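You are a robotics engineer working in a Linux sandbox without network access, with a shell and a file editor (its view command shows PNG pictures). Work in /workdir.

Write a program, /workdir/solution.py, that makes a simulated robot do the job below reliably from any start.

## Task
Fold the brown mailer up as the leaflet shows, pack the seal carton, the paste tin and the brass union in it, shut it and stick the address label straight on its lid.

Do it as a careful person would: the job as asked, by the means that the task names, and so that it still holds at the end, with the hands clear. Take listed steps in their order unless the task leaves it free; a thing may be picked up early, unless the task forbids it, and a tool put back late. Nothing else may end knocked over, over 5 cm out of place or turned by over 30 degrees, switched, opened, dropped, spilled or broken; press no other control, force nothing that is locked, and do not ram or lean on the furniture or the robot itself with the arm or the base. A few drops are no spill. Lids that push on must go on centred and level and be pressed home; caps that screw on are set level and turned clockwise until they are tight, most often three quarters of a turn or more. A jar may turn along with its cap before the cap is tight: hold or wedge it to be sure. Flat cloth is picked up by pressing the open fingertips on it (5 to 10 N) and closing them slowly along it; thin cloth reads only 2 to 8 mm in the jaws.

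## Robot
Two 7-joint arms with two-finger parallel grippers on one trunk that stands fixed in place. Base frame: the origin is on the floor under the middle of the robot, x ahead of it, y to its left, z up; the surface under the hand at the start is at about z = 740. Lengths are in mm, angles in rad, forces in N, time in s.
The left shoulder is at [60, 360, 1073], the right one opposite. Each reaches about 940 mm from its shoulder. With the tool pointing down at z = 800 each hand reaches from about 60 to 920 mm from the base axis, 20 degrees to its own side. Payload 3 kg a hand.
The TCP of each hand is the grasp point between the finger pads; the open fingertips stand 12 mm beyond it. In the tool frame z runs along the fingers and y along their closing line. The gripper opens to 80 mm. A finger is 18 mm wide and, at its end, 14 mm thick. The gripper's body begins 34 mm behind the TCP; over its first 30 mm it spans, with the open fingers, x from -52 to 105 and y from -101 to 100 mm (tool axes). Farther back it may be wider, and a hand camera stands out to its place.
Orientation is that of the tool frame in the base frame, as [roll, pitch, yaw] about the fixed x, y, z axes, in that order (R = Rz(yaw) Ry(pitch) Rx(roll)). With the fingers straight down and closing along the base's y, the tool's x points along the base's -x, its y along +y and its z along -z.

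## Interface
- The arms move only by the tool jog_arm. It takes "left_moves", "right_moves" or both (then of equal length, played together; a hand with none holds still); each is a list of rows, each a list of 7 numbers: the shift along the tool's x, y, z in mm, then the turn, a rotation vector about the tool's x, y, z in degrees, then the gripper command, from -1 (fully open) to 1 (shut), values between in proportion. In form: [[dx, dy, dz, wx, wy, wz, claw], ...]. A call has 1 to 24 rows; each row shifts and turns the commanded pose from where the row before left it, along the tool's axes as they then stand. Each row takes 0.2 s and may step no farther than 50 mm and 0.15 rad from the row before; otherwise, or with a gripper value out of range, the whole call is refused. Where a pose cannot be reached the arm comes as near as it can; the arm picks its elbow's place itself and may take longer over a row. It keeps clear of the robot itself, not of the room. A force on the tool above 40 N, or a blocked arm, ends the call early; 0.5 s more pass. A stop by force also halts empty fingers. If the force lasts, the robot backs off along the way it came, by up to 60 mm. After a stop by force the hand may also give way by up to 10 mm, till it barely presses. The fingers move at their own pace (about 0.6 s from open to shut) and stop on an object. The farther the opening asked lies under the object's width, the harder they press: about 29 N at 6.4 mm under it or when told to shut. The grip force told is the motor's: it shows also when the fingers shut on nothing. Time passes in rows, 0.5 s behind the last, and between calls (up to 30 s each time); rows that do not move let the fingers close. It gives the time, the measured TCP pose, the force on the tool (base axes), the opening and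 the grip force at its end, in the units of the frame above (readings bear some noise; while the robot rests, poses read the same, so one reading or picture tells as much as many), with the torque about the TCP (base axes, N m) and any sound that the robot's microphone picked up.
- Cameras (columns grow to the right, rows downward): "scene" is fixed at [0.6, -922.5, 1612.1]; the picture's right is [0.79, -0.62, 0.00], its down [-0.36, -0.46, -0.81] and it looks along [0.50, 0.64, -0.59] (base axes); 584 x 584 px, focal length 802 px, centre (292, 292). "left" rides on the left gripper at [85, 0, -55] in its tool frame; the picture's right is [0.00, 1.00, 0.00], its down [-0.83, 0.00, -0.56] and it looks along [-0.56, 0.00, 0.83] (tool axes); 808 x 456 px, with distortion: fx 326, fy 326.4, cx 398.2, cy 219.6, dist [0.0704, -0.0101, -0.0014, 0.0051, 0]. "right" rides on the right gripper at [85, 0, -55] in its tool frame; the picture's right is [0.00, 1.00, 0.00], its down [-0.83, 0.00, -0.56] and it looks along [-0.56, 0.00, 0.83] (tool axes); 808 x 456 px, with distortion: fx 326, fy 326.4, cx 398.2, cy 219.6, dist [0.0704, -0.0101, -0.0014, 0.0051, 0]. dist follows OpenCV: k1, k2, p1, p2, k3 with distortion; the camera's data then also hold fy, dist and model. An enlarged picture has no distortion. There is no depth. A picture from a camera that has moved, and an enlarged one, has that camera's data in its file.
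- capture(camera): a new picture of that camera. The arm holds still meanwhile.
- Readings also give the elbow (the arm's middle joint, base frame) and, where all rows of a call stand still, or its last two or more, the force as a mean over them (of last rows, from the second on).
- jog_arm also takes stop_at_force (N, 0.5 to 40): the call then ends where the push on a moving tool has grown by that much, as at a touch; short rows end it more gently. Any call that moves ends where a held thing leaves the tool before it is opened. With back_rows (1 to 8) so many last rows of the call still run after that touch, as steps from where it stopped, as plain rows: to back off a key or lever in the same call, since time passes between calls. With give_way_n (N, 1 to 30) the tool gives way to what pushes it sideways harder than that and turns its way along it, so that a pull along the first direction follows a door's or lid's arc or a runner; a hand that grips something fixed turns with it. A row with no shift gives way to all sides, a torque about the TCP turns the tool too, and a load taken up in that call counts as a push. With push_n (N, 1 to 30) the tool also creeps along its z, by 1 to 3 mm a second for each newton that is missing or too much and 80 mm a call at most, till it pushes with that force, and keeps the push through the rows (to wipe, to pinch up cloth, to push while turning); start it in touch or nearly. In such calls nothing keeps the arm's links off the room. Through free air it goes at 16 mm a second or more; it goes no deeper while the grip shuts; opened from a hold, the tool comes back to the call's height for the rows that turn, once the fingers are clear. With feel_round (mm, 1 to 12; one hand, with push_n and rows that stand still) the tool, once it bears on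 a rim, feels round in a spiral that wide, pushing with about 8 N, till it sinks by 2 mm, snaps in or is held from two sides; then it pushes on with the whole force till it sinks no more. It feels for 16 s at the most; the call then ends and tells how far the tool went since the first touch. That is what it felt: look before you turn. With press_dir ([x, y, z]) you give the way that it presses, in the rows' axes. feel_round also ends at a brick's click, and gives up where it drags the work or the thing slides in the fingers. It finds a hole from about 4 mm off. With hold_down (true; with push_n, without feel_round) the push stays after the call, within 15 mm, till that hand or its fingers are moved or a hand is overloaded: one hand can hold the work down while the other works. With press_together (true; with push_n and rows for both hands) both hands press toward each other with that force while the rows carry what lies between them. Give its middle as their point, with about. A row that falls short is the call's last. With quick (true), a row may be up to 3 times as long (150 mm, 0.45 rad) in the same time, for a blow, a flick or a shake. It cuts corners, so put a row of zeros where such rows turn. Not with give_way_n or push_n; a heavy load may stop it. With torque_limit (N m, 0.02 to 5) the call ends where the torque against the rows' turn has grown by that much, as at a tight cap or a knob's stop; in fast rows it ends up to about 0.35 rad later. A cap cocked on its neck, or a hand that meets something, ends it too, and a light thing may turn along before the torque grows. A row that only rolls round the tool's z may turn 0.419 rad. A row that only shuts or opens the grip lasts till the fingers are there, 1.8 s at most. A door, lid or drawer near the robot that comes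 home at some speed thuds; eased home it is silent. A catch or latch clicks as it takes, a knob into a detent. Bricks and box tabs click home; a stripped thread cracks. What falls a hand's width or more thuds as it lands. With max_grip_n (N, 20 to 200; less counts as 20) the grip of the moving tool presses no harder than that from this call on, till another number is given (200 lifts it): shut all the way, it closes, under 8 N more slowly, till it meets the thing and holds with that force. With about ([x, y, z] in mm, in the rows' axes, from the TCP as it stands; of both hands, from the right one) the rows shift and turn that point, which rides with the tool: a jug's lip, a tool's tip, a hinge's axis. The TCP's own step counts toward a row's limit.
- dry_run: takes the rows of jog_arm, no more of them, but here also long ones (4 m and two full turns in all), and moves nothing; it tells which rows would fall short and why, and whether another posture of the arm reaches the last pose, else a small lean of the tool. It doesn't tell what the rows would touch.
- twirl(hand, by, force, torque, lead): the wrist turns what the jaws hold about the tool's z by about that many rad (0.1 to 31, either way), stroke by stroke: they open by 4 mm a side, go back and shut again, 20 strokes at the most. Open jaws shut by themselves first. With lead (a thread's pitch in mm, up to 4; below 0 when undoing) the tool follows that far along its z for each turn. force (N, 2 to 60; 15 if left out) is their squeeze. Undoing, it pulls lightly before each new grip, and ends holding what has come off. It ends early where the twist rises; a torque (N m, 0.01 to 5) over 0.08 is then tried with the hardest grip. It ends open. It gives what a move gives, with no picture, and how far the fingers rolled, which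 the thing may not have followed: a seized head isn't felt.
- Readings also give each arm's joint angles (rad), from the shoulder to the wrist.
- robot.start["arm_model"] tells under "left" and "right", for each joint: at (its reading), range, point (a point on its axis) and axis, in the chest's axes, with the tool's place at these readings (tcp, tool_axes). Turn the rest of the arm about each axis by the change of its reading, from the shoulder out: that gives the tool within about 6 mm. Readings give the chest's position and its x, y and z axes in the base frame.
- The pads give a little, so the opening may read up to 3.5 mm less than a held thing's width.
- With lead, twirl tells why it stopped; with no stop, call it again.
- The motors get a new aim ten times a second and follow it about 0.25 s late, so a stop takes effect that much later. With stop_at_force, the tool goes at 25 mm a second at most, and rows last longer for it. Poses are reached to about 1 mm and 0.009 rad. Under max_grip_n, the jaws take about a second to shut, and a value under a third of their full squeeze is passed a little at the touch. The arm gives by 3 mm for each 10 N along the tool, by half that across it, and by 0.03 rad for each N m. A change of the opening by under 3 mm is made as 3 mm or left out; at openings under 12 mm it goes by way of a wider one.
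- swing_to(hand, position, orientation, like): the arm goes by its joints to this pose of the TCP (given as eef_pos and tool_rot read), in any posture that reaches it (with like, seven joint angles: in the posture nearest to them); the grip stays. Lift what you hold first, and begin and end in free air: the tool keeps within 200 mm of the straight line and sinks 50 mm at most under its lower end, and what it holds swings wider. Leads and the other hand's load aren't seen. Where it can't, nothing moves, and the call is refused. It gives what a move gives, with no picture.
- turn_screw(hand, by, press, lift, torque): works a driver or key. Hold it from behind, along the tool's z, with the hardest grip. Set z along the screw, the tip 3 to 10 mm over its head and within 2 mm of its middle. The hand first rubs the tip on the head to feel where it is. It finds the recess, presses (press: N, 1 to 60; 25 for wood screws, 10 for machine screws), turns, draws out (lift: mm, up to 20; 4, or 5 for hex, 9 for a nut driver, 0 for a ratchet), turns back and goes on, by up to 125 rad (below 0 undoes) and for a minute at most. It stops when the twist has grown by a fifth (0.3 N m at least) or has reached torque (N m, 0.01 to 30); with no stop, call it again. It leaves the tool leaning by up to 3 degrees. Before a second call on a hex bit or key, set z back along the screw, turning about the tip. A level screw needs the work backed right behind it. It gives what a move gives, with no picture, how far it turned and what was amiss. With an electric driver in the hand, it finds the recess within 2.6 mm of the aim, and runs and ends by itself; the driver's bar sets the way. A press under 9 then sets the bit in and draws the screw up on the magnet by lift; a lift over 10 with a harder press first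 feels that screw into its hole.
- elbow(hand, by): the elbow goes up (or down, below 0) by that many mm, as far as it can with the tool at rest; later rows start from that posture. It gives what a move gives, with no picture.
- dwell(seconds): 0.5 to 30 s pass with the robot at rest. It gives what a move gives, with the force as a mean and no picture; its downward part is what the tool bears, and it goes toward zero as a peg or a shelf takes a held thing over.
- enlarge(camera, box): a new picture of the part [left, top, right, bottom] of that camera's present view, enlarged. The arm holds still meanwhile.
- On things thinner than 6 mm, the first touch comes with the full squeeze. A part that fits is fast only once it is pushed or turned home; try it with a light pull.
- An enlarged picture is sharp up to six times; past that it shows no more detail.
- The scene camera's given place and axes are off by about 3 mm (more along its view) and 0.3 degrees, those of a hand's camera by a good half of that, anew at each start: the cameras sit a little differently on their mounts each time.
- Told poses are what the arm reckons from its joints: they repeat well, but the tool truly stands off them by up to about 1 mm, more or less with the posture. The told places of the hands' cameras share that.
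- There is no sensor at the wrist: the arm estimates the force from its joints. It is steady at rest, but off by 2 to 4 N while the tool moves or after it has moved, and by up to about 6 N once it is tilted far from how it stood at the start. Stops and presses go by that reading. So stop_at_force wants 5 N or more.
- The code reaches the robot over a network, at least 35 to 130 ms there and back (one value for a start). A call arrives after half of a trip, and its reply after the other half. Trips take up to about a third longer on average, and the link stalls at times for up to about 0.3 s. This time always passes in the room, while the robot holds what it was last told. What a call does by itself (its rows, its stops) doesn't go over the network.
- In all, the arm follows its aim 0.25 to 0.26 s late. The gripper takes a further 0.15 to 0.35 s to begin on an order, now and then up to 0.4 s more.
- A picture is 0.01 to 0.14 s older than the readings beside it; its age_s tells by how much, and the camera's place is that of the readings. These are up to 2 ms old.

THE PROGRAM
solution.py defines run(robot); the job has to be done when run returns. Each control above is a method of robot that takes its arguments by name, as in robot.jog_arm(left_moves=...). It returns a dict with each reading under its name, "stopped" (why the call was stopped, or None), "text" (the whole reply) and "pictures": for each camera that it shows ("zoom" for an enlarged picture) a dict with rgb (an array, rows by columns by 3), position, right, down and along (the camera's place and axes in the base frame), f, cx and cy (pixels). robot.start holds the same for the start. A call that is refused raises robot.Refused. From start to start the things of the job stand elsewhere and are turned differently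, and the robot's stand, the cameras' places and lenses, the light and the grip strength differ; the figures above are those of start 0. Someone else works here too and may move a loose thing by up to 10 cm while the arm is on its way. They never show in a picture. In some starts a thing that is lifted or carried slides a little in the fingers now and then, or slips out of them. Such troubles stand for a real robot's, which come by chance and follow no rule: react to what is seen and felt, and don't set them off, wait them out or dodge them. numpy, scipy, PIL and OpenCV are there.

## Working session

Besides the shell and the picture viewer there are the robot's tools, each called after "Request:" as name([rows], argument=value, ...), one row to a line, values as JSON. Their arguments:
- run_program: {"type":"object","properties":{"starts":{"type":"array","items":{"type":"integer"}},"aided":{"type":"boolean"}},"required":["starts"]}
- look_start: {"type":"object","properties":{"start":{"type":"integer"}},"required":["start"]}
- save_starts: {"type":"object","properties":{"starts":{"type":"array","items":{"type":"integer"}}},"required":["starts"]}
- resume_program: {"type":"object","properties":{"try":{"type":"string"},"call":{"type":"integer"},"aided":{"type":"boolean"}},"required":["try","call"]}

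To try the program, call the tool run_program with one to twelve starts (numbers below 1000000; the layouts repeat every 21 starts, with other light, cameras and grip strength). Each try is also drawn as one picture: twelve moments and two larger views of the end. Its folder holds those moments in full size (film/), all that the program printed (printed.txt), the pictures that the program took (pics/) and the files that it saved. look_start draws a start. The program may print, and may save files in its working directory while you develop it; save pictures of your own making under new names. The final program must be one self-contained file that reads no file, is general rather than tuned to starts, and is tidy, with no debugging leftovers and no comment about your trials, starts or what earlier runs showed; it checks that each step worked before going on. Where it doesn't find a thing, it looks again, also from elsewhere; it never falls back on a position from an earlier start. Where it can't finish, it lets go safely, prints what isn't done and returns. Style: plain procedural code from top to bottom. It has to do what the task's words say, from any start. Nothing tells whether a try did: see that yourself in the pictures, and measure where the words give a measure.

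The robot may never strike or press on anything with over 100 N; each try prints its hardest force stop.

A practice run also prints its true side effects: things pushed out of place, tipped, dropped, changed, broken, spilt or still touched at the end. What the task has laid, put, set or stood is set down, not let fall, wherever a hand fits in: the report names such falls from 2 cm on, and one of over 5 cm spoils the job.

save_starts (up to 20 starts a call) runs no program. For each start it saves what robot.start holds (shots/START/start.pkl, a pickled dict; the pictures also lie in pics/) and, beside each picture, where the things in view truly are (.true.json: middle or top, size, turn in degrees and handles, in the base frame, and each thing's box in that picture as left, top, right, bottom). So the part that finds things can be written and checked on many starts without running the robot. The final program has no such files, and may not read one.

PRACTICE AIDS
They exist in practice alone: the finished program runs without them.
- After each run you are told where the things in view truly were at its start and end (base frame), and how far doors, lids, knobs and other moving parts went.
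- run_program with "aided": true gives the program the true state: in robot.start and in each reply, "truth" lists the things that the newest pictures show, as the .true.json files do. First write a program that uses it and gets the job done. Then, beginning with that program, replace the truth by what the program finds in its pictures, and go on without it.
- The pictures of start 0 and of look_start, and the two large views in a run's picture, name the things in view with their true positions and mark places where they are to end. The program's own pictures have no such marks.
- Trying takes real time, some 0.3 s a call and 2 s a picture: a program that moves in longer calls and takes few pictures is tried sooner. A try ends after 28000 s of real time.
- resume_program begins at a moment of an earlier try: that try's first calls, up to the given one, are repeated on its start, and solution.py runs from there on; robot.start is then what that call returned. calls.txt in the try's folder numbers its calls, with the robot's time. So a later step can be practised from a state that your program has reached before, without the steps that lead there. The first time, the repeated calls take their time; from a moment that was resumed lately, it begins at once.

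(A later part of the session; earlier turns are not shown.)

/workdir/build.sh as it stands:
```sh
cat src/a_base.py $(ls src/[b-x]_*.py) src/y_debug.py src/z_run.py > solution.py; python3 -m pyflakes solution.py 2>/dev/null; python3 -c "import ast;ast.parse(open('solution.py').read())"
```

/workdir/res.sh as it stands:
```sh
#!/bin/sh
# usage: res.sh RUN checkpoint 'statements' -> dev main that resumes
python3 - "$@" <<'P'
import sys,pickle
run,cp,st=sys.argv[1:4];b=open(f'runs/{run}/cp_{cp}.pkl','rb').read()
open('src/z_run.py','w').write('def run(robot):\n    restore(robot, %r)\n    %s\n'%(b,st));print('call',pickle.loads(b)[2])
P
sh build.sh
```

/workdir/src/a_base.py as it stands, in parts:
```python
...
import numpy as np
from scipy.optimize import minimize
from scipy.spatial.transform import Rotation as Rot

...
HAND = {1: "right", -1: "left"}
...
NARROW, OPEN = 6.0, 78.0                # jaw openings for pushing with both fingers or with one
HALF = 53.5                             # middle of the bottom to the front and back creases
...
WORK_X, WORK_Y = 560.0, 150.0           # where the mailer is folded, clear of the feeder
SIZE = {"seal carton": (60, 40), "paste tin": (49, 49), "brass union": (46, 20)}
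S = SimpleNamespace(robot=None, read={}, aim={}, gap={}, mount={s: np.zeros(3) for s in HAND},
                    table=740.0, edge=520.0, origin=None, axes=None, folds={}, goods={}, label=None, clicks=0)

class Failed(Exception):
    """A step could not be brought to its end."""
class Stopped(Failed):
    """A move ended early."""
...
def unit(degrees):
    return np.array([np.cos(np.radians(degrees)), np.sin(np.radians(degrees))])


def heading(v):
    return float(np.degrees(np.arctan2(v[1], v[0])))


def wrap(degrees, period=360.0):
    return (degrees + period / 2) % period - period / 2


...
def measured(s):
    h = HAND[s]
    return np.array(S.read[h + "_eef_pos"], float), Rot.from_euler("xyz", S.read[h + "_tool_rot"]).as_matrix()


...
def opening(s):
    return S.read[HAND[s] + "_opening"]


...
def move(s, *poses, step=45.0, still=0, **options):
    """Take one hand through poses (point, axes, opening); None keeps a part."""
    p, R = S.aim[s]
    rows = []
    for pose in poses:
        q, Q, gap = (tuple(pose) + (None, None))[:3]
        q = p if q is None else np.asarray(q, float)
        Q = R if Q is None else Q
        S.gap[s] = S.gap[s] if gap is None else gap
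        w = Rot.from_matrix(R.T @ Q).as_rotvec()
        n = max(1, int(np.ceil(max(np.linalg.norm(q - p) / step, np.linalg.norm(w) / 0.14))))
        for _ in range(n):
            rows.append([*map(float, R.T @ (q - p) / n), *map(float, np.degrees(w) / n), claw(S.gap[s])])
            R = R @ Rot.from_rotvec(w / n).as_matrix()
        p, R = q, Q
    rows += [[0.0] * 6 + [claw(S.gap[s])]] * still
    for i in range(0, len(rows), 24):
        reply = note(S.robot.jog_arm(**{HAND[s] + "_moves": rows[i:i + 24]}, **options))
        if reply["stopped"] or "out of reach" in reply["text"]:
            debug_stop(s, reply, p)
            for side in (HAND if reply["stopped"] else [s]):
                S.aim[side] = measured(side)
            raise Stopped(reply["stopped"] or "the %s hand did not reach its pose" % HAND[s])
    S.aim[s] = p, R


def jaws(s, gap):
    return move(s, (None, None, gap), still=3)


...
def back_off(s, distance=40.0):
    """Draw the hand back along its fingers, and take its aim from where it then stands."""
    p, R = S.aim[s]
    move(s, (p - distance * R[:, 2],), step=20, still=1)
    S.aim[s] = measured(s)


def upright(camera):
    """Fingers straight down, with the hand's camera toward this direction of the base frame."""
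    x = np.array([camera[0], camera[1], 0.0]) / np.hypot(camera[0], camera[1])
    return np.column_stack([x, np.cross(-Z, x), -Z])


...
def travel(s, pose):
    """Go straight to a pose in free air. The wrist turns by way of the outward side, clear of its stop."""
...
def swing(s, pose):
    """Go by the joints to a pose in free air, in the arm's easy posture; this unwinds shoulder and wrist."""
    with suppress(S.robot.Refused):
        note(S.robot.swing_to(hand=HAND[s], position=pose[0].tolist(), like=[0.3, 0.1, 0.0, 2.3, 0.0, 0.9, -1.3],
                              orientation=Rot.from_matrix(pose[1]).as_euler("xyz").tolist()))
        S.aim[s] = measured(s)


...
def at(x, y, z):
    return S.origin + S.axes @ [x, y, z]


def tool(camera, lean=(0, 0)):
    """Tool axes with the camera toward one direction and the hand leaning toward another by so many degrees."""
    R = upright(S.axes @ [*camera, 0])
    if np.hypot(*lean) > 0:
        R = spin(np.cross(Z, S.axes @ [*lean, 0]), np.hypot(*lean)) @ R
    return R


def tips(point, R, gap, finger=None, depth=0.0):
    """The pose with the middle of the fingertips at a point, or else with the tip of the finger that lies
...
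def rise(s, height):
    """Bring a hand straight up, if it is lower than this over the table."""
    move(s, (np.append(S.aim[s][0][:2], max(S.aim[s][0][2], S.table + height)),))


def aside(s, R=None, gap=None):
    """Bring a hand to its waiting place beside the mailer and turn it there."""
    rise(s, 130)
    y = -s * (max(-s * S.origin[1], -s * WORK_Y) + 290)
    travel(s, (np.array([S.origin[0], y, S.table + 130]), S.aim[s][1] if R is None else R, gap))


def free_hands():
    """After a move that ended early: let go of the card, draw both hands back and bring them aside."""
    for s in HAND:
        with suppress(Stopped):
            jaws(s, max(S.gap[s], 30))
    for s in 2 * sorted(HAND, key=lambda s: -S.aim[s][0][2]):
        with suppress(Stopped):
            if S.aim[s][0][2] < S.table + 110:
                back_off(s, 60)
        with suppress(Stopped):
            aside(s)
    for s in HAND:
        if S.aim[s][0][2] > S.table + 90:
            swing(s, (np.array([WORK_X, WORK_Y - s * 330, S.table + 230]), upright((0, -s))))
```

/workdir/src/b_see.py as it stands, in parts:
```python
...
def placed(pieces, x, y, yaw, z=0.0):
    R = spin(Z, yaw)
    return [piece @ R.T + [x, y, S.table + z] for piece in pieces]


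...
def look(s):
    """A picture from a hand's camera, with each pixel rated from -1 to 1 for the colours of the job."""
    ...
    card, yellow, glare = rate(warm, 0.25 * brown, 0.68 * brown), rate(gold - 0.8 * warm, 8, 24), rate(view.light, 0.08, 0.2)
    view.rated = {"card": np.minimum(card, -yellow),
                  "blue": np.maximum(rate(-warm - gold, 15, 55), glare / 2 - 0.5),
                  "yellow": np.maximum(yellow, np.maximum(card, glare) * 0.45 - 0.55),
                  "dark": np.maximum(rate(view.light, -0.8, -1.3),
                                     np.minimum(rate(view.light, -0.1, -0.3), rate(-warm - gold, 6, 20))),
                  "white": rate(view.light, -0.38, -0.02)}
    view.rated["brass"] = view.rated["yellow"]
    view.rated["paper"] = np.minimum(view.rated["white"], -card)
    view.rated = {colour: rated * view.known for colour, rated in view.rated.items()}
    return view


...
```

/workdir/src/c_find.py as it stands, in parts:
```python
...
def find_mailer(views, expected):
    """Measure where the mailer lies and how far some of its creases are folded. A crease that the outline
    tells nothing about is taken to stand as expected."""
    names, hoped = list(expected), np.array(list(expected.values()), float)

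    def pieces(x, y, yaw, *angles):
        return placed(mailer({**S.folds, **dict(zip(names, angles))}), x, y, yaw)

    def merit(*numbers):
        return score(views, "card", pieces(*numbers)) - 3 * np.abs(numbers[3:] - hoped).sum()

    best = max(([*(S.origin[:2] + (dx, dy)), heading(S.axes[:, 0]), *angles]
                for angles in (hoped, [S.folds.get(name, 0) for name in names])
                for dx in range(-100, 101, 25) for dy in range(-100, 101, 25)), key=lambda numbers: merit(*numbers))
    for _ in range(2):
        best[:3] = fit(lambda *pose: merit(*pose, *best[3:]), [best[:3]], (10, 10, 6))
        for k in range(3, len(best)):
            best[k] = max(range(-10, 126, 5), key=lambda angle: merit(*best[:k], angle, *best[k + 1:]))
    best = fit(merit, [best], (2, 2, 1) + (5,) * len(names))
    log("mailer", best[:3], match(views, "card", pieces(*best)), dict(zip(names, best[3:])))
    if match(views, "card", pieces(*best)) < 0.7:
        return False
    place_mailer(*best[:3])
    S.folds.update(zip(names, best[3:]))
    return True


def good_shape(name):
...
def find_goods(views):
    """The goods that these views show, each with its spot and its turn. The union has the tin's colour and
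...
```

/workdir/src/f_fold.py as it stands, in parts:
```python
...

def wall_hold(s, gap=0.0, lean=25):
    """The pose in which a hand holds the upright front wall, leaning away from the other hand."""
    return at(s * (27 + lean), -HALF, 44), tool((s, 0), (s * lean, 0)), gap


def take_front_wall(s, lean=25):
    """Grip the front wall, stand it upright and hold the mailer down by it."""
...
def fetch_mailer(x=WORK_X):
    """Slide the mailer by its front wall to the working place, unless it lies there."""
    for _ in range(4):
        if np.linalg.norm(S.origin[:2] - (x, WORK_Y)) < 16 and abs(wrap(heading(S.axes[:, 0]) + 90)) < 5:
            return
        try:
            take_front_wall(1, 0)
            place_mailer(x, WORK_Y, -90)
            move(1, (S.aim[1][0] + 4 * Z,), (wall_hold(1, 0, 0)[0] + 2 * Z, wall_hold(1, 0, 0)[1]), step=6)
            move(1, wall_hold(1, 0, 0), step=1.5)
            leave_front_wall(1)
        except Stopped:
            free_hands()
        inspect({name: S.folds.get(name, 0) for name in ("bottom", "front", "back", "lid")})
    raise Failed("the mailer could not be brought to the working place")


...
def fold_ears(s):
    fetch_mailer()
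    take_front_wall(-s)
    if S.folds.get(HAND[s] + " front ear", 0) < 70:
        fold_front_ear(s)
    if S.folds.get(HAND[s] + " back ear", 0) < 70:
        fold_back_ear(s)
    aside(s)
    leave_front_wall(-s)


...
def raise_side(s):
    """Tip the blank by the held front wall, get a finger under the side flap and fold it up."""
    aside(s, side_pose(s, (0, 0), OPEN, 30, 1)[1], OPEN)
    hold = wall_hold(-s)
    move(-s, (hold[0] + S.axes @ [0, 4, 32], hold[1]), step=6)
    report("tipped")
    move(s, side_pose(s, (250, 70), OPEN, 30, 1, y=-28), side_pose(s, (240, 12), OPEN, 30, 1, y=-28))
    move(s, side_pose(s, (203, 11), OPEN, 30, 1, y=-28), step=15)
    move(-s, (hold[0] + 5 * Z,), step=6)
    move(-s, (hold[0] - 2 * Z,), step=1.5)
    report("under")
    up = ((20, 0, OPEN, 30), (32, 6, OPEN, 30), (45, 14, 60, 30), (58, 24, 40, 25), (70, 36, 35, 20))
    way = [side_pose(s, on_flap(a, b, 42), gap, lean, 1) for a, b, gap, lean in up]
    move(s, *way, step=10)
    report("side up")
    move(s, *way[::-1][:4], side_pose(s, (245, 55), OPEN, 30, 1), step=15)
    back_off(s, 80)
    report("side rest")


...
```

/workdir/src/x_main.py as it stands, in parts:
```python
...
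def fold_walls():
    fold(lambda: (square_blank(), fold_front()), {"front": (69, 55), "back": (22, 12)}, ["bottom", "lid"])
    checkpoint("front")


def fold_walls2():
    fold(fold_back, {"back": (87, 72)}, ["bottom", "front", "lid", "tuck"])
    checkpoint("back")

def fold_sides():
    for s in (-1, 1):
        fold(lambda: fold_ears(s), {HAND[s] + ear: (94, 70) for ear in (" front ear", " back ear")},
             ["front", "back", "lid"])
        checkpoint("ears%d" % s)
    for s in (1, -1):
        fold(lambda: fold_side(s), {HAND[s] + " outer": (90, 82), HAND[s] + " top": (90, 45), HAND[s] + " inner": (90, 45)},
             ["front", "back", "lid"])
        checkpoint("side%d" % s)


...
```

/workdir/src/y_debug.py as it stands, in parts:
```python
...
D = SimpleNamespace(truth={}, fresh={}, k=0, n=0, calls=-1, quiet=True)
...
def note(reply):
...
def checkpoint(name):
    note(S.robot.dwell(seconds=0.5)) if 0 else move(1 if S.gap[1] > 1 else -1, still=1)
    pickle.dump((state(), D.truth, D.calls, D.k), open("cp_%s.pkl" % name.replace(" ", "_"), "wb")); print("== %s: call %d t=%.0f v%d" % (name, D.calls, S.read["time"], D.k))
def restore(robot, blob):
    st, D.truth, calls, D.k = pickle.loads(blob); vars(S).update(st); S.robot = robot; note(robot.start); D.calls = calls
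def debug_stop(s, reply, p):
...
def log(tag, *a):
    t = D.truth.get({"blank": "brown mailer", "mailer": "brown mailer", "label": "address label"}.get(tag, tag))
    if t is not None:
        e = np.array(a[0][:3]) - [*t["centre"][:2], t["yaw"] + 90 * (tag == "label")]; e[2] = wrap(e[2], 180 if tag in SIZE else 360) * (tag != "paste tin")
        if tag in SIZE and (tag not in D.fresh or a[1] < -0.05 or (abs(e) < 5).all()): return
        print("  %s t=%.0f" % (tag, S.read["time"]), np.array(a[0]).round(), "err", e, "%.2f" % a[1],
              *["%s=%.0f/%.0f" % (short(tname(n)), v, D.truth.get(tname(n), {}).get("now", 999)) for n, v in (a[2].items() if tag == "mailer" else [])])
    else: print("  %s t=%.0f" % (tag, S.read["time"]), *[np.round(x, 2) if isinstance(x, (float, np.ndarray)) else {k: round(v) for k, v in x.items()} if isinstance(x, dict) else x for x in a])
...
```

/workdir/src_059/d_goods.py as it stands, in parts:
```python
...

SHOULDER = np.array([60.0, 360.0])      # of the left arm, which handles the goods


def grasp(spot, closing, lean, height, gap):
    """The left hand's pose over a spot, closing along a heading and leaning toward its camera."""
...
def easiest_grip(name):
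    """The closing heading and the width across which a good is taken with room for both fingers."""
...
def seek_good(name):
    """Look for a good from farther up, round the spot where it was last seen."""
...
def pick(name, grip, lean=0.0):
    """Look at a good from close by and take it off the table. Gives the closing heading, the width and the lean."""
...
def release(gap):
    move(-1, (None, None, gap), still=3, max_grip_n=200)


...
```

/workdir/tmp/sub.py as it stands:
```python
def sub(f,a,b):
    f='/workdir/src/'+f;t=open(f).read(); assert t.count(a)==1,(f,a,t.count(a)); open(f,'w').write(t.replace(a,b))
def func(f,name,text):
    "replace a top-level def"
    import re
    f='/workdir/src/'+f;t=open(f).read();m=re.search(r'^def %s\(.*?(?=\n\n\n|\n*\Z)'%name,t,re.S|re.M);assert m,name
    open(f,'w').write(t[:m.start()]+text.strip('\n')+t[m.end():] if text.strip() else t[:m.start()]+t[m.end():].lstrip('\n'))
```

View /workdir/tmp/a.png

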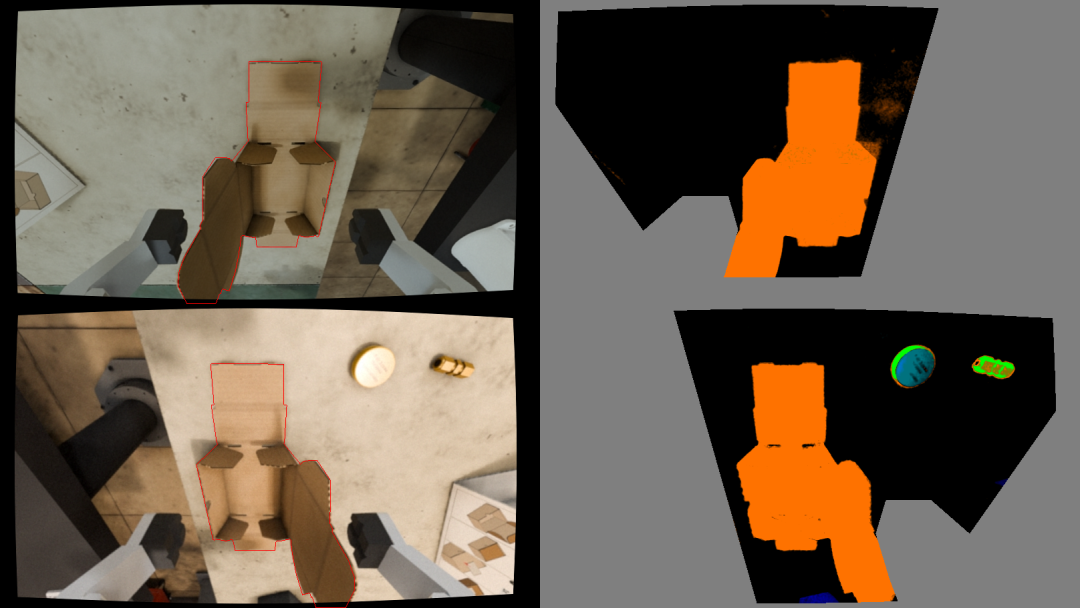

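```bash
cd /workdir/tmp; cat t7.py; sed -n 1,80p arm.py
```

```text
from fake import *
import arm
def parts(jl,jr):
    ql,qr=std(jl),std(jr);a,b=spheres('left',ql),spheres('right',qr);lab=[k for k,v in arm.SP.items() for s in v]
    D=np.linalg.norm(a[:,None,:3]-b[None,:,:3],axis=2)-a[:,None,3]-b[None,:,3];i,j=np.unravel_index(D.argmin(),D.shape)
    T=frames(qr)[-1];R=(T[:3,3],T[:3,:3],20);T=frames(ql)[-1];L=(MI@T[:3,3],MI@T[:3,:3]@MI,3)
    h1=hdist(a[:,:3],*R)-a[:,3];h2=hdist(b[:,:3],*L)-b[:,3]
    print('link %.0f (L%d#%d R%d#%d)'%(D.min(),lab[i],i,lab[j],j),'Rhand-L%d %.0f'%(lab[h1.argmin()],h1.min()),'Lhand-R%d %.0f'%(lab[h2.argmin()],h2.min()),a[i].round(),b[j].round())
parts([0.2,0.4,0.1,2.4,1.1,0.4,-2.3],[1.,0.8,-0.3,1.7,0.3,0.7,0.6])
parts([0,0.4,0.3,2.4,1.,0.3,-2.2],[0.9,0.8,-0.1,1.7,0,0.8,0.7])
g,rb=load(5);globals().update({k:v for k,v in g.items() if not k.startswith('__') and k not in('mailer','ik')});place_mailer(560,150,-90)
for s in (1,-1):
  for x,lean,ly in ((52,25,0),(62,25,0),(52,32,0),(62,30,0),(62,30,8),(62,30,-8),(66,33,0)):
    H=(at(-s*x,-53.5,42),tool((-s,0),(-s*lean,ly)),3);out=[]
    for P in (side_pose(s,(62,30),35,0,-1),side_pose(s,(96,24),26,-8,1),tips((s*88,-6,70),tool((0,-1)),6,(s,0),7),tips((s*55,47,192),tool((0,-1)),78,(-s,0),7),tips((s*55,-30,31),tool((0,-1)),78,(-s,0),7),tips((s*55,35,25),tool((0,-1),(0,-25)),78,(-s,0),7)):
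        c=arm.clear(*((H,P) if s>0 else (P,H)));out.append('%d/%d/%d'%(c['link'],c['handlink'],c['hand']))
    print(s,x,lean,ly,out,'low',c['low'])
import sys;sys.path.insert(0,'/workdir/dev')
from lib0 import *
DH=[(0,333,0),(0,0,-90),(0,316,90),(82.5,0,90),(-82.5,384,-90),(0,0,90),(88,0,90)]
LO=np.array([-2.862,-1.728,-2.862,-3.037,-2.862,0.0175,-2.862]);HI=np.array([2.862,1.728,2.862,-0.105,2.862,3.717,2.862])
MI=np.diag([1.,-1,1])
def frames(q):
    T=np.eye(4);T[:3,3]=[60,-360,740];out=[]
    for (a,d,al),t in zip(DH,q):
        ca,sa,c,s=np.cos(np.radians(al)),np.sin(np.radians(al)),np.cos(t),np.sin(t)
        T=T@np.array([[c,-s,0,a],[s*ca,c*ca,-sa,-sa*d],[s*sa,c*sa,ca,ca*d],[0,0,0,1]]);out.append(T)
    E=np.eye(4);E[:3,:3]=Rz(135);E[2,3]=207
    return out+[T@E]
def std(j): return np.array([j[0],j[1],j[2],-j[3],j[4],np.pi-j[5],j[6]+np.pi/4])
Q0=std([0.1,0.1,0.07,2.1,0,0.9,0.15])
def ik(h,p,R,q=None,pull=0.05):
    if h=='left': p=MI@p;R=MI@R@MI
    if q is None:
        q=Q0.copy();az=np.arctan2(p[1]+360,p[0]-60);q[0]=az
        yw=(np.arctan2(R[1,0],R[0,0])-np.pi-az+2.1)%(2*np.pi)-2.1;q[6]=np.pi/4-yw
    q=q.copy()
    for i in range(120):
        F=frames(q);T=F[-1];e=np.r_[(p-T[:3,3])/300,Rot.from_matrix(R@T[:3,:3].T).as_rotvec()]
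        J=np.array([np.r_[np.cross(f[:3,2],T[:3,3]-f[:3,3])/300,f[:3,2]] for f in F[:7]]).T
        Ji=J.T@np.linalg.inv(J@J.T+1e-3*np.eye(6));d=Ji@e+(np.eye(7)-np.linalg.pinv(J)@J)@((Q0-q)*[1,1,1,1,1,1,0]*pull*(i<100))
        q=np.clip(q+d*min(1,0.3/max(1e-9,abs(d).max())),LO,HI)
        if i>30 and abs(d).max()<1e-3: break
    return q,np.linalg.norm(e[:3])*300+np.linalg.norm(e[3:])*57
SP={2:[(0,0,-100,60),(0,0,-60,55),(80,60,0,55),(80,20,0,55)],3:[(0,0,20,55),(0,0,60,55),(-80,95,0,60),(-80,60,0,55)],
4:[(0,55,0,60),(0,75,0,56),(0,0,-220,60),(0,50,-180,52),(10,80,-140,25),(10,85,-110,25),(10,90,-80,25),(10,95,-50,25),(-10,80,-140,25),(-10,85,-110,25),(-10,90,-80,25),(-10,95,-50,25)],
5:[(0,0,0,52),(44,0,0,48),(80,35,0,48),(88,-10,0,48)],6:[(0,0,70,46),(20,40,80,25),(40,20,80,25),(40,60,85,22),(60,40,85,22)]}
def spheres(h,q):
    F=frames(q);S_=np.array([np.r_[(F[k]@[*s[:3],1])[:3],s[3]] for k,v in SP.items() for s in v])
    if h=='left': S_[:,1]*=-1
    return S_
def boxes(op):
    o=op/2
    return [((-20,-102,-105),(20,102,-34)),((-53,-16,-80),(-32,16,-44)),((80,-14,-80),(108,14,-50)),((25,-6,-95),(85,6,-72)),
            ((-9,o,-6),(9,o+14.3,12.3)),((-9,-o-14.3,-6),(9,-o,12.3)),((-10,o+7,-34),(10,o+25,-6)),((-10,-o-25,-34),(10,-o-7,-6))]
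def hpts(p,R,op,step=8,which=None):
    P=[]
    for i,(a,b) in enumerate(boxes(op)):
        if which is not None and i not in which: continue
        g=np.stack(np.meshgrid(*[np.linspace(x,y,int((y-x)/step)+2) for x,y in zip(a,b)]),-1).reshape(-1,3)
        P.append(g[((g==a)|(g==b)).any(1)])
    return np.vstack(P)@R.T+p
def hdist(X,p,R,op,which=None):
    L=(X-p)@R;d=np.full(len(X),1e9)
    for i,(a,b) in enumerate(boxes(op)):
        if which is not None and i not in which: continue
        e=np.maximum(np.array(a)-L,L-np.array(b));d=np.minimum(d,np.linalg.norm(np.maximum(e,0),axis=1)+np.minimum(e.max(1),0))
    return d
def clear(L,Rr,qs=None):
    (ql,el),(qr,er)=ik('left',*L[:2],qs and qs[0]),ik('right',*Rr[:2],qs and qs[1])
    a,b=spheres('left',ql),spheres('right',qr)
    ll=(np.linalg.norm(a[:,None,:3]-b[None,:,:3],axis=2)-a[:,None,3]-b[None,:,3]).min()
    hl=min((hdist(a[:,:3],*Rr)-a[:,3]).min(),(hdist(b[:,:3],*L)-b[:,3]).min())
    hh=hdist(hpts(*L),*Rr).min()
    low=min((a[:,2]-a[:,3]).min(),(b[:,2]-b[:,3]).min(),hpts(*L,which=(0,1,2))[:,2].min(),hpts(*Rr,which=(0,1,2))[:,2].min())-740
    lim=min(np.minimum(q-LO,HI-q).min() for q in(ql,qr))
    return dict(link=round(ll),handlink=round(hl),hand=round(hh),low=round(low),err=round(max(el,er),1),lim=round(lim,2))
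if __name__=='__main__':
    d=pickle.load(open('/workdir/shots/5/start.pkl','rb'))
    for h in('left','right'):
        q=std(d[h+'_joint angles']);T=frames(q)[-1];print(T[:3,3],d[h+'_eef_pos'],np.round(T[:3,:3].ravel(),2),frames(q)[3][:3,3],d[h+'_elbow'])
    print('019 block',clear((np.array([418.7,137.4,892.]),toolR([0,1,0]),80),(np.array([561.6,62.6,793]),toolR([1,0,0],15),50)))
    print('96 spacing',clear((np.array([600,48,850.]),toolR([0,1,0]),80),(np.array([600,-48,850.]),toolR([0,-1,0]),50)))
```

```bash
cd /workdir/tmp; sed -i 's/for x,lean,ly in .*/for x,lean,ly in ((52,25,0),(58,30,0),(56,33,0)):/' t7.py; python3 t7.py; awk '$1>700 && $1<735' ../runs/064_start15/joints.txt | cut -c1-150
```

```text
link -5 (L4#8 R4#9) Rhand-L6 44 Lhand-R6 74 [ 485.  204. 1016.   60.] [444. 104. 989.  56.]
link -33 (L4#9 R5#22) Rhand-L6 49 Lhand-R6 27 [ 495.  189. 1031.   56.] [ 512.  127. 1000.   48.]
1 52 25 0 ['30/47/12', '7/44/11', '25/44/12', '69/51/121', '45/64/22', '43/71/25'] low 36
1 58 30 0 ['50/62/16', '20/57/12', '44/48/18', '89/47/130', '65/80/33', '69/86/35'] low 31
1 56 33 0 ['58/66/17', '28/59/12', '52/50/18', '99/48/131', '74/84/35', '80/89/36'] low 25
-1 52 25 0 ['43/47/12', '41/44/12', '48/44/12', '144/98/121', '55/64/22', '49/63/25'] low 36
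-1 58 30 0 ['53/62/16', '51/57/12', '57/60/18', '148/113/130', '65/80/33', '60/72/35'] low 31
-1 56 33 0 ['55/66/17', '53/59/12', '59/64/18', '149/118/131', '68/84/35', '63/74/36'] low 25
701.6 [ 0.2  0.4  0.1  2.4  1.1  0.4 -2.3] [ 0.6  0.1 -0.2  2.2  0.   0.9  0.4] [-1.1  0.3  7.3] [ 1.8 -0.5  2.8]
703.2 [ 0.2  0.4  0.1  2.4  1.1  0.4 -2.3] [ 0.6  0.1 -0.2  2.2  0.   0.9  0.4] [-1.2  0.   7.4] [ 1.7 -0.5  2.8]
704.6 [ 0.2  0.4  0.1  2.4  1.1  0.4 -2.3] [ 0.5  0.3 -0.1  2.3  0.8  0.6 -0.3] [-0.8 -0.6  7. ] [0.  0.6 1.8]
706.1 [ 0.2  0.4  0.1  2.4  1.1  0.4 -2.3] [ 0.4  0.5 -0.   2.2  1.   0.4 -0.5] [-1.5 -1.2  7.3] [0.8 0.7 2.8]
711.5 [ 0.2  0.4  0.1  2.4  1.1  0.4 -2.3] [ 0.7  0.6 -0.1  1.9  0.8  0.5  0. ] [-1.1  1.5  7.8] [ 0.6 -0.3  2.5]
712.4 [ 0.2  0.4  0.1  2.4  1.1  0.4 -2.3] [ 0.7  0.6 -0.1  1.9  0.8  0.5  0. ] [-1.6  1.5  7.5] [ 1.1 -1.7  2.5]
713.8 [ 0.2  0.4  0.1  2.4  1.1  0.4 -2.3] [ 0.7  0.7  0.   1.9  0.9  0.4 -0.1] [-1.4  1.2  8.1] [-2.3 -0.7  3.9]
715.1 [ 0.2  0.4  0.1  2.4  1.1  0.4 -2.3] [ 0.7  0.7  0.   1.9  0.9  0.4 -0.1] [-0.6  1.6  7. ] [-0.5  0.3  3.8]
716.7 [ 0.2  0.4  0.1  2.4  1.1  0.4 -2.3] [ 0.7  0.7 -0.   1.9  0.8  0.4  0. ] [-1.   0.7  7.4] [ 1.6 -0.5  3.1]
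717.7 [ 0.2  0.4  0.1  2.4  1.1  0.4 -2.3] [ 0.8  0.7 -0.1  1.9  0.7  0.5  0.1] [-1.3  1.2  7.3] [ 0.3 -0.3  3.9]
719.3 [ 0.2  0.4  0.1  2.4  1.1  0.4 -2.3] [ 0.8  0.7 -0.1  1.9  0.7  0.5  0.2] [-1.1  1.   7.2] [ 0.1 -0.4  3.9]
720.3 [ 0.2  0.4  0.1  2.4  1.1  0.4 -2.3] [ 0.9  0.7 -0.2  1.8  0.5  0.5  0.3] [-0.5  0.5  7.2] [-1.   0.4  3.8]
722.1 [ 0.2  0.4  0.1  2.4  1.1  0.4 -2.3] [ 1.   0.8 -0.3  1.8  0.3  0.7  0.5] [-0.7  1.2  6.8] [ 3.2 -0.4  4.1]
723.5 [ 0.2  0.4  0.1  2.4  1.1  0.4 -2.3] [ 1.   0.8 -0.3  1.7  0.3  0.7  0.6] [-0.7  1.1  6.8] [ 0.6 -1.6  4. ]
725.7 [ 0.2  0.4  0.1  2.4  1.1  0.4 -2.3] [ 1.   0.8 -0.3  1.7  0.3  0.7  0.6] [-1.2  0.8  7.3] [2.  2.2 2.1]
728.4 [ 0.2  0.4  0.1  2.4  1.1  0.4 -2.3] [ 1.   0.8 -0.3  1.7  0.3  0.7  0.6] [-0.1 -0.6 -1.1] [2.  0.9 2.4]
729.8 [ 0.2  0.2  0.   2.5  1.   0.5 -2.2] [ 1.   0.8 -0.3  1.7  0.3  0.7  0.6] [-1.9  1.7 -2. ] [1.7 0.2 1.9]
730.7 [ 0.2  0.1  0.   2.5  0.9  0.6 -2.1] [ 1.   0.8 -0.3  1.7  0.3  0.7  0.6] [-0.1 -0.7 -3.4] [1.9 1.3 1. ]
732.3 [-0.1  0.3 -0.2  2.2  0.7  0.8 -2.3] [ 1.   0.8 -0.3  1.7  0.3  0.7  0.6] [-1.  -0.4 -2. ] [1.2 0.6 1.9]
734.0 [-0.1  0.3 -0.2  2.3  0.7  0.8 -2.3] [ 1.   0.7 -0.3  1.8  0.2  0.8  0.6] [-0.6  0.7 -2. ] [1.9 1.1 1.2]
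734.8 [-0.1  0.3 -0.2  2.3  0.7  0.8 -2.3] [ 1.   0.6 -0.3  1.8  0.2  0.8  0.6] [ 0.1  0.5 -2.6] [ 1.3 -0.3  0.6]
```

```bash
cd /workdir/tmp; awk '$1>465 && $1<530' ../runs/064_start15/joints.txt | cut -c1-45; echo; awk '$1>590 && $1<635' ../runs/064_start15/joints.txt | sed 's/\[[^]]*\]//' | cut -c1-45
```

```text
465.6 [ 0.3  0.1 -0.2  2.5  0.1  0.5  0. ] [ 
468.6 [-0.3  0.3 -0.   2.2  0.7  0.9 -2.4] [ 
470.2 [-0.1  0.6  0.1  2.1  0.9  0.6 -2.4] [ 
473.5 [-0.1  0.5  0.2  2.3  1.   0.5 -2.4] [ 
477.1 [-0.1  0.5  0.2  2.3  1.   0.5 -2.4] [ 
479.0 [-0.2  0.5  0.1  2.3  0.9  0.6 -2.4] [ 
480.7 [-0.2  0.3  0.1  2.3  0.8  0.7 -2.3] [ 
481.5 [-0.2  0.3  0.1  2.3  0.7  0.8 -2.3] [ 
484.6 [-0.1  0.2  0.1  2.5  1.3 -0.  -1.3] [ 
486.2 [ 0.3  0.6 -0.1  2.1  2.1 -0.  -1.9] [ 
490.3 [ 0.5  0.6 -0.1  2.   2.2 -0.1 -1.8] [ 
498.9 [ 0.5  0.6 -0.1  2.   2.2 -0.1 -1.8] [ 
501.6 [ 0.5  0.6 -0.2  2.1  2.2 -0.  -1.9] [ 
503.4 [ 0.2  0.3  0.1  2.3  2.  -0.2 -1.7] [ 
504.4 [-0.1  0.3  0.4  2.3  2.  -0.3 -1.8] [ 
505.6 [-0.8  0.4  0.8  2.2  2.2 -0.3 -2.3] [ 
508.3 [-0.7  0.4  0.8  2.2  2.2 -0.3 -2.3] [ 
509.7 [-0.7  0.4  0.8  2.2  2.2 -0.3 -2.3] [ 
510.6 [-0.7  0.4  0.8  2.2  2.2 -0.3 -2.3] [ 
512.2 [-0.7  0.4  0.8  2.2  2.2 -0.3 -2.3] [ 
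513.1 [-0.7  0.4  0.8  2.2  2.2 -0.3 -2.3] [ 
514.6 [-0.7  0.4  0.8  2.2  2.2 -0.3 -2.3] [ 
515.6 [-0.7  0.4  0.8  2.2  2.2 -0.3 -2.3] [ 
516.4 [-0.7  0.4  0.8  2.2  2.2 -0.3 -2.3] [ 
517.5 [-0.7  0.4  0.8  2.2  2.2 -0.3 -2.3] [ 
519.4 [-0.4  0.4  0.4  1.9  2.9 -0.6 -3.6] [ 
520.9 [-0.4  0.4  0.4  1.9  2.9 -0.6 -3.6] [ 
522.3 [-0.4  0.4  0.4  1.9  2.9 -0.6 -3.6] [ 
523.2 [-0.4  0.4  0.4  1.9  2.9 -0.6 -3.6] [ 
524.6 [-0.4  0.4  0.4  1.9  2.9 -0.6 -3.6] [ 
525.5 [-0.4  0.4  0.4  1.9  2.9 -0.6 -3.6] [ 
526.6 [-0.6  0.5  0.6  2.   2.7 -0.5 -3.5] [ 
527.4 [-0.6  0.5  0.6  2.   2.7 -0.5 -3.5] [ 
528.4 [-0.6  0.5  0.6  2.   2.7 -0.5 -3.5] [ 
529.3 [-0.6  0.5  0.6  2.   2.7 -0.5 -3.5] [ 

592.9  [ 0.2  0.7  0.5  2.   0.7  0.2 -1.8] [
596.5  [ 0.2  0.7  0.5  2.   0.7  0.2 -1.8] [
598.4  [ 0.1  0.7  0.5  2.1  0.7  0.2 -1.9] [
600.0  [ 0.   0.5  0.5  2.2  0.8  0.4 -1.8] [
600.9  [ 0.   0.4  0.5  2.2  0.7  0.4 -1.8] [
604.0  [ 1.2  0.4 -0.7  2.5  0.4 -0.   0.2] [
605.8  [ 1.1  0.8 -0.4  2.1  0.5 -0.   0.3] [
609.8  [ 1.3  0.9 -0.6  1.9  0.5  0.2  0.5] [
618.4  [ 1.3  0.9 -0.6  1.9  0.5  0.2  0.5] [
621.1  [ 1.2  0.8 -0.5  2.1  0.5  0.1  0.4] [
622.7  [ 1.4  0.6 -0.7  2.2  0.4  0.1  0.4] [
623.6  [ 1.5  0.6 -0.8  2.2  0.4  0.2  0.4] [
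625.0  [ 1.2  0.4 -0.7  2.5  0.4 -0.   0.2] [
627.3  [ 1.2  0.4 -0.7  2.5  0.4 -0.   0.2] [
628.7  [ 1.2  0.4 -0.7  2.5  0.4 -0.   0.2] [
629.6  [ 1.2  0.4 -0.7  2.5  0.4 -0.   0.2] [
632.0  [ 1.2  0.4 -0.7  2.5  0.4 -0.   0.2] [
632.8  [ 1.2  0.4 -0.7  2.5  0.4 -0.   0.2] [
```

```bash
cd /workdir/tmp; python3 - <<'P'
from sub import *
sub('a_base.py','from scipy.optimize import minimize\n','from scipy.ndimage import binary_fill_holes\nfrom scipy.optimize import minimize\n')
sub('a_base.py','folds={}, goods={}, label=None, clicks=0)','folds={}, goods={}, label=None, clicks=0,\n                    mover=1)')
sub('a_base.py','''    p, R = S.aim[s]
    rows = []
''','''    p, R = S.aim[s]
    rows, S.mover = [], s
''')
func('a_base.py','aside','''
def aside(s, R=None, gap=None):
    """Bring a hand to its waiting place beside the mailer and turn it there. A wrist that has flipped over
    while the hand leant toward the shoulder is unwound on the way."""
    place = np.array([S.origin[0], -s * (max(-s * S.origin[1], -s * WORK_Y) + 290), S.table + 130])
    rise(s, 130)
    if abs(S.read[HAND[s] + "_joint angles"][4]) > 1.6:
        move(s, (place,), (place + [0, -s * 40, 100],))
        swing(s, (S.aim[s][0], upright((0, -s))))
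    travel(s, (place, S.aim[s][1] if R is None else R, gap))
''')
func('a_base.py','free_hands','''
def free_hands():
    """After a move that ended early: draw that hand back while the other still holds the card, then the other."""
    for s in 2 * [S.mover, -S.mover]:
        if S.aim[s][0][2] < S.table + 110:
            with suppress(Stopped):
                jaws(s, max(S.gap[s], 40))
                back_off(s, 70)
        with suppress(Stopped):
            aside(s)
''')
sub('b_see.py','''    view.rated["paper"] = np.minimum(view.rated["white"], -card)
''','''    view.rated["paper"] = np.minimum(view.rated["white"], -card)
    seen = (view.rated["card"] > 0) & view.known
    view.rated["card"][binary_fill_holes(seen) & ~seen] = 1
''')
sub('c_find.py','pieces(*best)) < 0.7','pieces(*best)) < 0.8')
func('f_fold.py','wall_hold','''
def wall_hold(s, gap=0.0, lean=25):
    """The pose in which a hand holds the upright front wall, leaning away from the other hand."""
    return at(s * (27 + lean), -HALF, 42 + lean / 8), tool((s, 0), (s * lean, 0)), gap
''')
sub('f_fold.py','''    hold = wall_hold(-s)
    move(-s, (hold[0] + S.axes @ [0, 4, 32], hold[1]), step=6)
''','''    hold = S.aim[-s][0]
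    move(-s, (hold + S.axes @ [0, 4, 34],), step=6)
''')
sub('f_fold.py','''    move(-s, (hold[0] + 5 * Z,), step=6)
    move(-s, (hold[0] - 2 * Z,), step=1.5)
''','''    move(-s, (hold + 7 * Z,), step=6)
    move(-s, (hold,), step=1.5)
''')
sub('f_fold.py','''    take_front_wall(-s)
    raise_side(s)
''','''    take_front_wall(-s, 32 if s > 0 else 25)
    raise_side(s)
''')
func('d_goods.py','pack','''
def packing_grip(name):
    """The carton goes into the mailer held across its short side, the union by its ends."""
    yaw, (long, short) = S.goods[name][1], SIZE[name]
    return {"seal carton": (yaw + 90, short), "brass union": (yaw, long)}.get(name) or easiest_grip(name)


def in_mailer(name):
    """The outline of a good in the mailer's frame."""
    spot, yaw = S.goods[name]
    return (placed([good_shape(name)], *spot, yaw)[0] - S.origin) @ S.axes


def lies_inside(name):
    return np.all(np.abs(in_mailer(name).mean(0)[:2]) < (90, HALF))


def lies_well(name):
    """Whether a good leaves room for the wings and the tuck flap, which come down inside the walls."""
    x, y, _ = in_mailer(name).T
    return lies_inside(name) and np.abs(x).max() < 77 and y.min() > -45


def reaching_in(x, y, z, lean, gap, turn=0.0):
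    """The left hand's pose in the mailer, closing along its long side; z counts from the least height at which
    the hand's body clears the rim."""
    return tips((x, y - 0.18 * lean * max(z, 0) / 10, 16 + 0.43 * lean + z), tool(unit(turn - 90), (0, -lean)), gap)


def look_in():
    """Measure the open mailer and the goods in it from above."""
    for x in (-5, -30, 20):
        rise(-1, 190)
        travel(-1, tips((x, -66, 185), tool((-1, 0)), OPEN))
        view = look(-1)
        if find_mailer([view], {"lid": S.folds["lid"]}):
            found = find_goods([view])
            S.goods.update(found)
            return found
    raise Failed("the mailer was lost from sight")


def bring_over(name):
    """Take a good off the table and carry it over the rim. It stays low as long as it can, in case it slips."""
    _, y, lean = SLOTS[name]
    rise(-1, 190)
    move(-1, (at(-260, -40, S.aim[-1][0][2] - S.table),))
    _, width, lean = pick(name, packing_grip, lean)
    travel(-1, reaching_in(-255, 110, 14 - 0.43 * lean, lean, 0))
    move(-1, reaching_in(-255, y, 14 - 0.43 * lean, lean, 0), reaching_in(-205, y - 10, 16, lean, 0))
    move(-1, reaching_in(-150, y - 10, 62, lean, 0), reaching_in(*SLOTS[name][:2], 62, lean, 0))
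    return width, lean


def take_up(name):
    """Take hold of a good that lies in the mailer, and lift it over the others."""
    (x, y, _), (long, short) = in_mailer(name).mean(0), SIZE[name]
    yaw = wrap(S.goods[name][1] - heading(S.axes[:, 0]), 180) * (long != short)
    width, turn = (long if abs(yaw) < 45 else short), np.clip(wrap(yaw, 90), -15, 15)
    gap = min(width + 10 + long * np.sin(np.radians(abs(wrap(yaw, 90) - turn))), OPEN)
    x, y = np.clip(x, gap / 2 - 60, 60 - gap / 2), np.clip(y, -38, 12)
    lean = np.clip(y + 3, 0, 10)
    travel(-1, reaching_in(x, min(y, -10), 130, lean, gap, turn))
    move(-1, reaching_in(x, y, 60, lean, gap, turn), reaching_in(x, y, 25, lean, gap, turn), step=25)
    with suppress(Stopped):
        move(-1, reaching_in(x, y, -2, lean, gap, turn), step=4, stop_at_force=6)
    move(-1, (None, None, 0), still=7, max_grip_n=20)
    log("regrip", name, width, opening(-1))
    if opening(-1) < short - 5:
        raise Stopped("the %s is not in the jaws" % name)
    move(-1, (S.aim[-1][0] + 22 * Z,), step=8)
    move(-1, reaching_in(*SLOTS[name][:2], 22, lean, 0), step=12)
    return opening(-1), lean


def pack():
    """Set the goods into the mailer one by one. One that slips is sought and taken up again."""
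    set_down = set()
    fetch_mailer()
    aside(1)
    for _ in range(9):
        name = next((name for name in SLOTS if name not in set_down or not lies_well(name)), None)
        if name is None:
            return
        set_down.discard(name)
        try:
            width, lean = take_up(name) if lies_inside(name) else bring_over(name)
            move(-1, reaching_in(*SLOTS[name][:2], 22, lean, 0), step=25)
            move(-1, reaching_in(*SLOTS[name][:2], 2.5, lean, 0), step=4, stop_at_force=8)
            release(width + 6)
            set_down.add(name)
        except Stopped:
            release(min(opening(-1) + 8, OPEN))
            S.aim[-1] = measured(-1)
        if S.aim[-1][0][2] < S.table + 110:
            S.goods[name] = S.aim[-1][0][:2], S.goods[name][1]
            back_off(-1, 70)
        if name not in look_in():
            set_down.discard(name)
            seek_good(name)
        log("packed", {n: in_mailer(n).mean(0)[0] for n in set_down}, {n: in_mailer(n).mean(0)[1] for n in set_down})
    raise Failed("the goods could not all be set into the mailer")
''')
sub('d_goods.py','''which handles the goods
''','''which handles the goods
# Where each good goes in the mailer, and how far the hand leans there to keep clear of the open lid.
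SLOTS = {"brass union": (15, -29, 0), "paste tin": (31, 9, 10), "seal carton": (-36, -8, 0)}
''')
sub('x_main.py','''    checkpoint("front")


def fold_walls2():
''','''    checkpoint("front")
''')
sub('x_main.py','''        checkpoint("ears%d" % s)
''','''        checkpoint("ears%d" % s)


def close_sides():
''')
sub('x_main.py','def fold_sides():','def fold_in_ears():')
P
cd ..; ./res.sh 064_start15 ears1 'close_sides(); pack(); checkpoint("packed"); shut_mailer()'
```

```text
call 381
```

```bash
cd /workdir/tmp; python3 - <<'P'
from sub import *
sub('d_goods.py','''def look_in():
    """Measure the open mailer and the goods in it from above."""
    for x''','''def pass_the_lid():
    """Bring the left hand to a place from which it can go both before and behind the open lid."""
    rise(-1, 190)
    move(-1, (at(-260, -40, S.aim[-1][0][2] - S.table),))


def look_in():
    """Measure the open mailer and the goods in it from above."""
    if (S.aim[-1][0] - S.origin) @ S.axes[:, 1] > 20:
        pass_the_lid()
    for x''')
sub('d_goods.py','''    rise(-1, 190)
    move(-1, (at(-260, -40, S.aim[-1][0][2] - S.table),))
    _, width''','''    pass_the_lid()
    _, width''')
sub('d_goods.py','''        if name is None:
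            return
''','''        if name is None:
            return pass_the_lid()
''')
sub('y_debug.py','S.robot = robot; note(robot.start); D.calls = calls','S.robot = robot; note(robot.start); D.calls = calls')
P
cd ..; ./res.sh 064_start15 ears1 'close_sides(); pack(); checkpoint("packed"); shut_mailer()'
```

```text
call 381
```

Request:
resume_program(try="064_start15", call=381, aided=true)

```text
start 15: the program crashed; ended at 1033 s after 223 calls; force stops 0; side effects: none; picture: runs/065_start15/film.png
truly, at the start (base frame, mm): brown mailer middle [652.0, -99.0, 741.0], turned -1.0 degrees; seal carton middle [858.0, 158.0, 748.0], turned 73.0 degrees; brown mailer inside top [652.0, -95.0, 743.0], turned -1.0 degrees; paste tin middle [510.0, 237.0, 748.0], turned 138.0 degrees; brass union middle [712.0, 218.0, 748.0], turned 166.0 degrees; address label middle [592.0, -377.0, 815.0], turned -62.0 degrees; label feeder middle [632.0, -355.0, 777.0], turned -62.0 degrees; brown mailer front wall middle [650.0, -181.0, 741.0], turned to 0.0 degrees (shut 90.0, open 0.0); brown mailer left front ear middle [537.0, -177.0, 741.0], turned to -0.0 degrees (shut 90.0, open 0.0); brown mailer tuck flap middle [658.0, 142.0, 741.0], turned to -0.0 degrees (shut 90.0, open 0.0); brown mailer left outer wall middle [529.0, -96.0, 741.0], turned to -0.0 degrees (shut 90.0, open 0.0); brown mailer left lid wing middle [553.0, 68.0, 741.0], turned to 0.0 degrees (shut 90.0, open 0.0); brown mailer left wall top middle [497.0, -95.0, 741.0], turned to 0.0 degrees (shut 90.0, open 0.0); brown mailer lid middle [656.0, 64.0, 741.0], turned to -0.0 degrees (shut 90.0, open 0.0); brown mailer right front ear middle [763.0, -183.0, 741.0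], turned to -0.0 degrees (shut 90.0, open 0.0); brown mailer left inner wall middle [465.0, -94.0, 741.0], turned to 0.0 degrees (shut 90.0, open 0.0)
truly, at the end (base frame, mm): brown mailer middle [561.0, 149.0, 741.0], turned -91.0 degrees; seal carton middle [724.0, 484.0, 748.0], turned 73.0 degrees; paste tin middle [724.0, 365.0, 749.0], turned 138.0 degrees; brass union middle [828.0, 364.0, 748.0], turned 166.0 degrees; address label middle [592.0, -377.0, 815.0], turned -62.0 degrees; brown mailer right lid wing middle [614.0, 45.0, 852.0], turned to 0.0 degrees (shut 90.0, open 0.0); brown mailer right wall top middle [559.0, 59.0, 799.0], turned to 90.7 degrees (shut 90.0, open 0.0); brown mailer right outer wall middle [559.0, 56.0, 771.0], turned to 89.5 degrees (shut 90.0, open 0.0); label feeder middle [632.0, -355.0, 777.0], turned -62.0 degrees; brown mailer lid middle [615.0, 148.0, 851.0], turned to -0.2 degrees (shut 90.0, open 0.0); brown mailer left inner wall middle [562.0, 236.0, 771.0], turned to 88.5 degrees (shut 90.0, open 0.0); brown mailer back wall middle [614.0, 148.0, 771.0], turned to 89.5 degrees (shut 90.0, open 0.0); brown mailer front wall middle [507.0, 150.0, 770.0], turned to 89.9 degrees (shut 90.0, open 0.0)
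truly, parts that move: brown mailer front wall turns from 90 (shut) to 0 (open) degrees: 0 at the start, 0 to 116.9 on the way, 89.9 at the end; brown mailer left front ear turns from 90 (shut) to 0 (open) degrees: -0 at the start, -0 to 164 on the way, 89.7 at the end; brown mailer tuck flap turns from 90 (shut) to 0 (open) degrees: -0 at the start, -0 to 3.1 on the way, 1.1 at the end; brown mailer left outer wall turns from 90 (shut) to 0 (open) degrees: -0 at the start, -0 to 90.5 on the way, 89.5 at the end; brown mailer left lid wing turns from 90 (shut) to 0 (open) degrees: 0 at the start, 0 to 2.7 on the way, 2.7 at the end; brown mailer left wall top turns from 90 (shut) to 0 (open) degrees: 0 at the start, -0.1 to 99.2 on the way, 90.8 at the end; brown mailer lid turns from 90 (shut) to 0 (open) degrees: -0 at the start, -0.5 to 9.9 on the way, -0.2 at the end; brown mailer right front ear turns from 90 (shut) to 0 (open) degrees: -0 at the start, -0 to 158.5 on the way, 89.5 at the end
1 -1.7 -0.1] 0.99 lid=29/-0
  seal carton t=910 [ 644. -349.  -21.] err [ -80.4 -832.6   86.3] 0.31
  packed t=915 {} {}
  !! left t=933  err [1.  1.1 7.2] ['n: row 18 (row 18: joint 7 at its end (1 is at the shoulder); short by 1.0 mm and 0.122 rad)'] [-0.6  1.6  1.4  1.  -1.5  1.4 -3.6]
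  mailer t=946 [561. 147. -91.] err [ 0.3 -2.5 -0. ] 0.99 lid=28/-0
  seal carton t=946 [ 641. -346.  157.] err [ -82.7 -830.4   84.5] 0.57
  packed t=952 {} {}
  !! left t=963  err [-46.2   6.8  35.6] ['n: row 11 (row 11: joint 7 at its end (1 is at the shoulder); short by 9.0 mm and 0.122 rad)'] [-0.8  1.5  1.5  1.4 -1.5  1.5 -3.6]
  mailer t=974 [561. 147. -91.] err [ 0.3 -2.3  0. ] 0.99 lid=28/-0
  seal carton t=974 [ 637. -336.   47.] err [ -87.  -819.8  -25.7] 0.62
  packed t=983 {} {}
  !! left t=1000  err [0.9 1.1 7.7] ['n: row 18 (row 18: joint 7 at its end (1 is at the shoulder); short by 1.0 mm and 0.14 rad)'] [-0.6  1.6  1.5  1.  -1.6  1.4 -3.6]
  mailer t=1013 [561. 146. -91.] err [ 0.2 -2.8 -0.2] 0.99 lid=28/-0
  seal carton t=1013 [ 640. -338.  156.] err [ -84.2 -822.5   83.3] 0.55
  packed t=1019 {} {}
  !! left t=1030  err [-46.    5.6  34.9] ['n: row 11 (row 11: joint 7 at its end (1 is at the shoulder); short by 9.0 mm and 0.122 rad)'] [-0.8  1.6  1.6  1.4 -1.6  1.6 -3.6]
  !! left t=1033  err [  0.    1.  -11.9] ['n: row 2 (row 2: joint 7 at its end (1 is at the shoulder); short by 12.0 mm and 0.0 rad)'] [-0.8  1.5  1.6  1.3 -1.5  1.6 -3.6]
Traceback (most recent call last):
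  File "solution.py", line 1427, in run
    close_sides(); pack(); checkpoint("packed"); shut_mailer()
                   ~~~~^^
  File "solution.py", line 779, in pack
    if name not in look_in():
                   ~~~~~~~^^
  File "solution.py", line 713, in look_in
    pass_the_lid()
    ~~~~~~~~~~~~^^
  File "solution.py", line 706, in pass_the_lid
    rise(-1, 190)
    ~~~~^^^^^^^^^
  File "solution.py", line 206, in rise
    move(s, (np.append(S.aim[s][0][:2], max(S.aim[s][0][2], S.table + height)),))
    ~~~~^^^^^^^^^^^^^^^^^^^^^^^^^^^^^^^^^^^^^^^^^^^^^^^^^^^^^^^^^^^^^^^^^^^^^^^^^
  File "solution.py", line 98, in move
    raise Stopped(reply["stopped"] or "the %s hand did not reach its pose" % HAND[s])
<run_path>.Stopped: the left hand did not reach its pose
```

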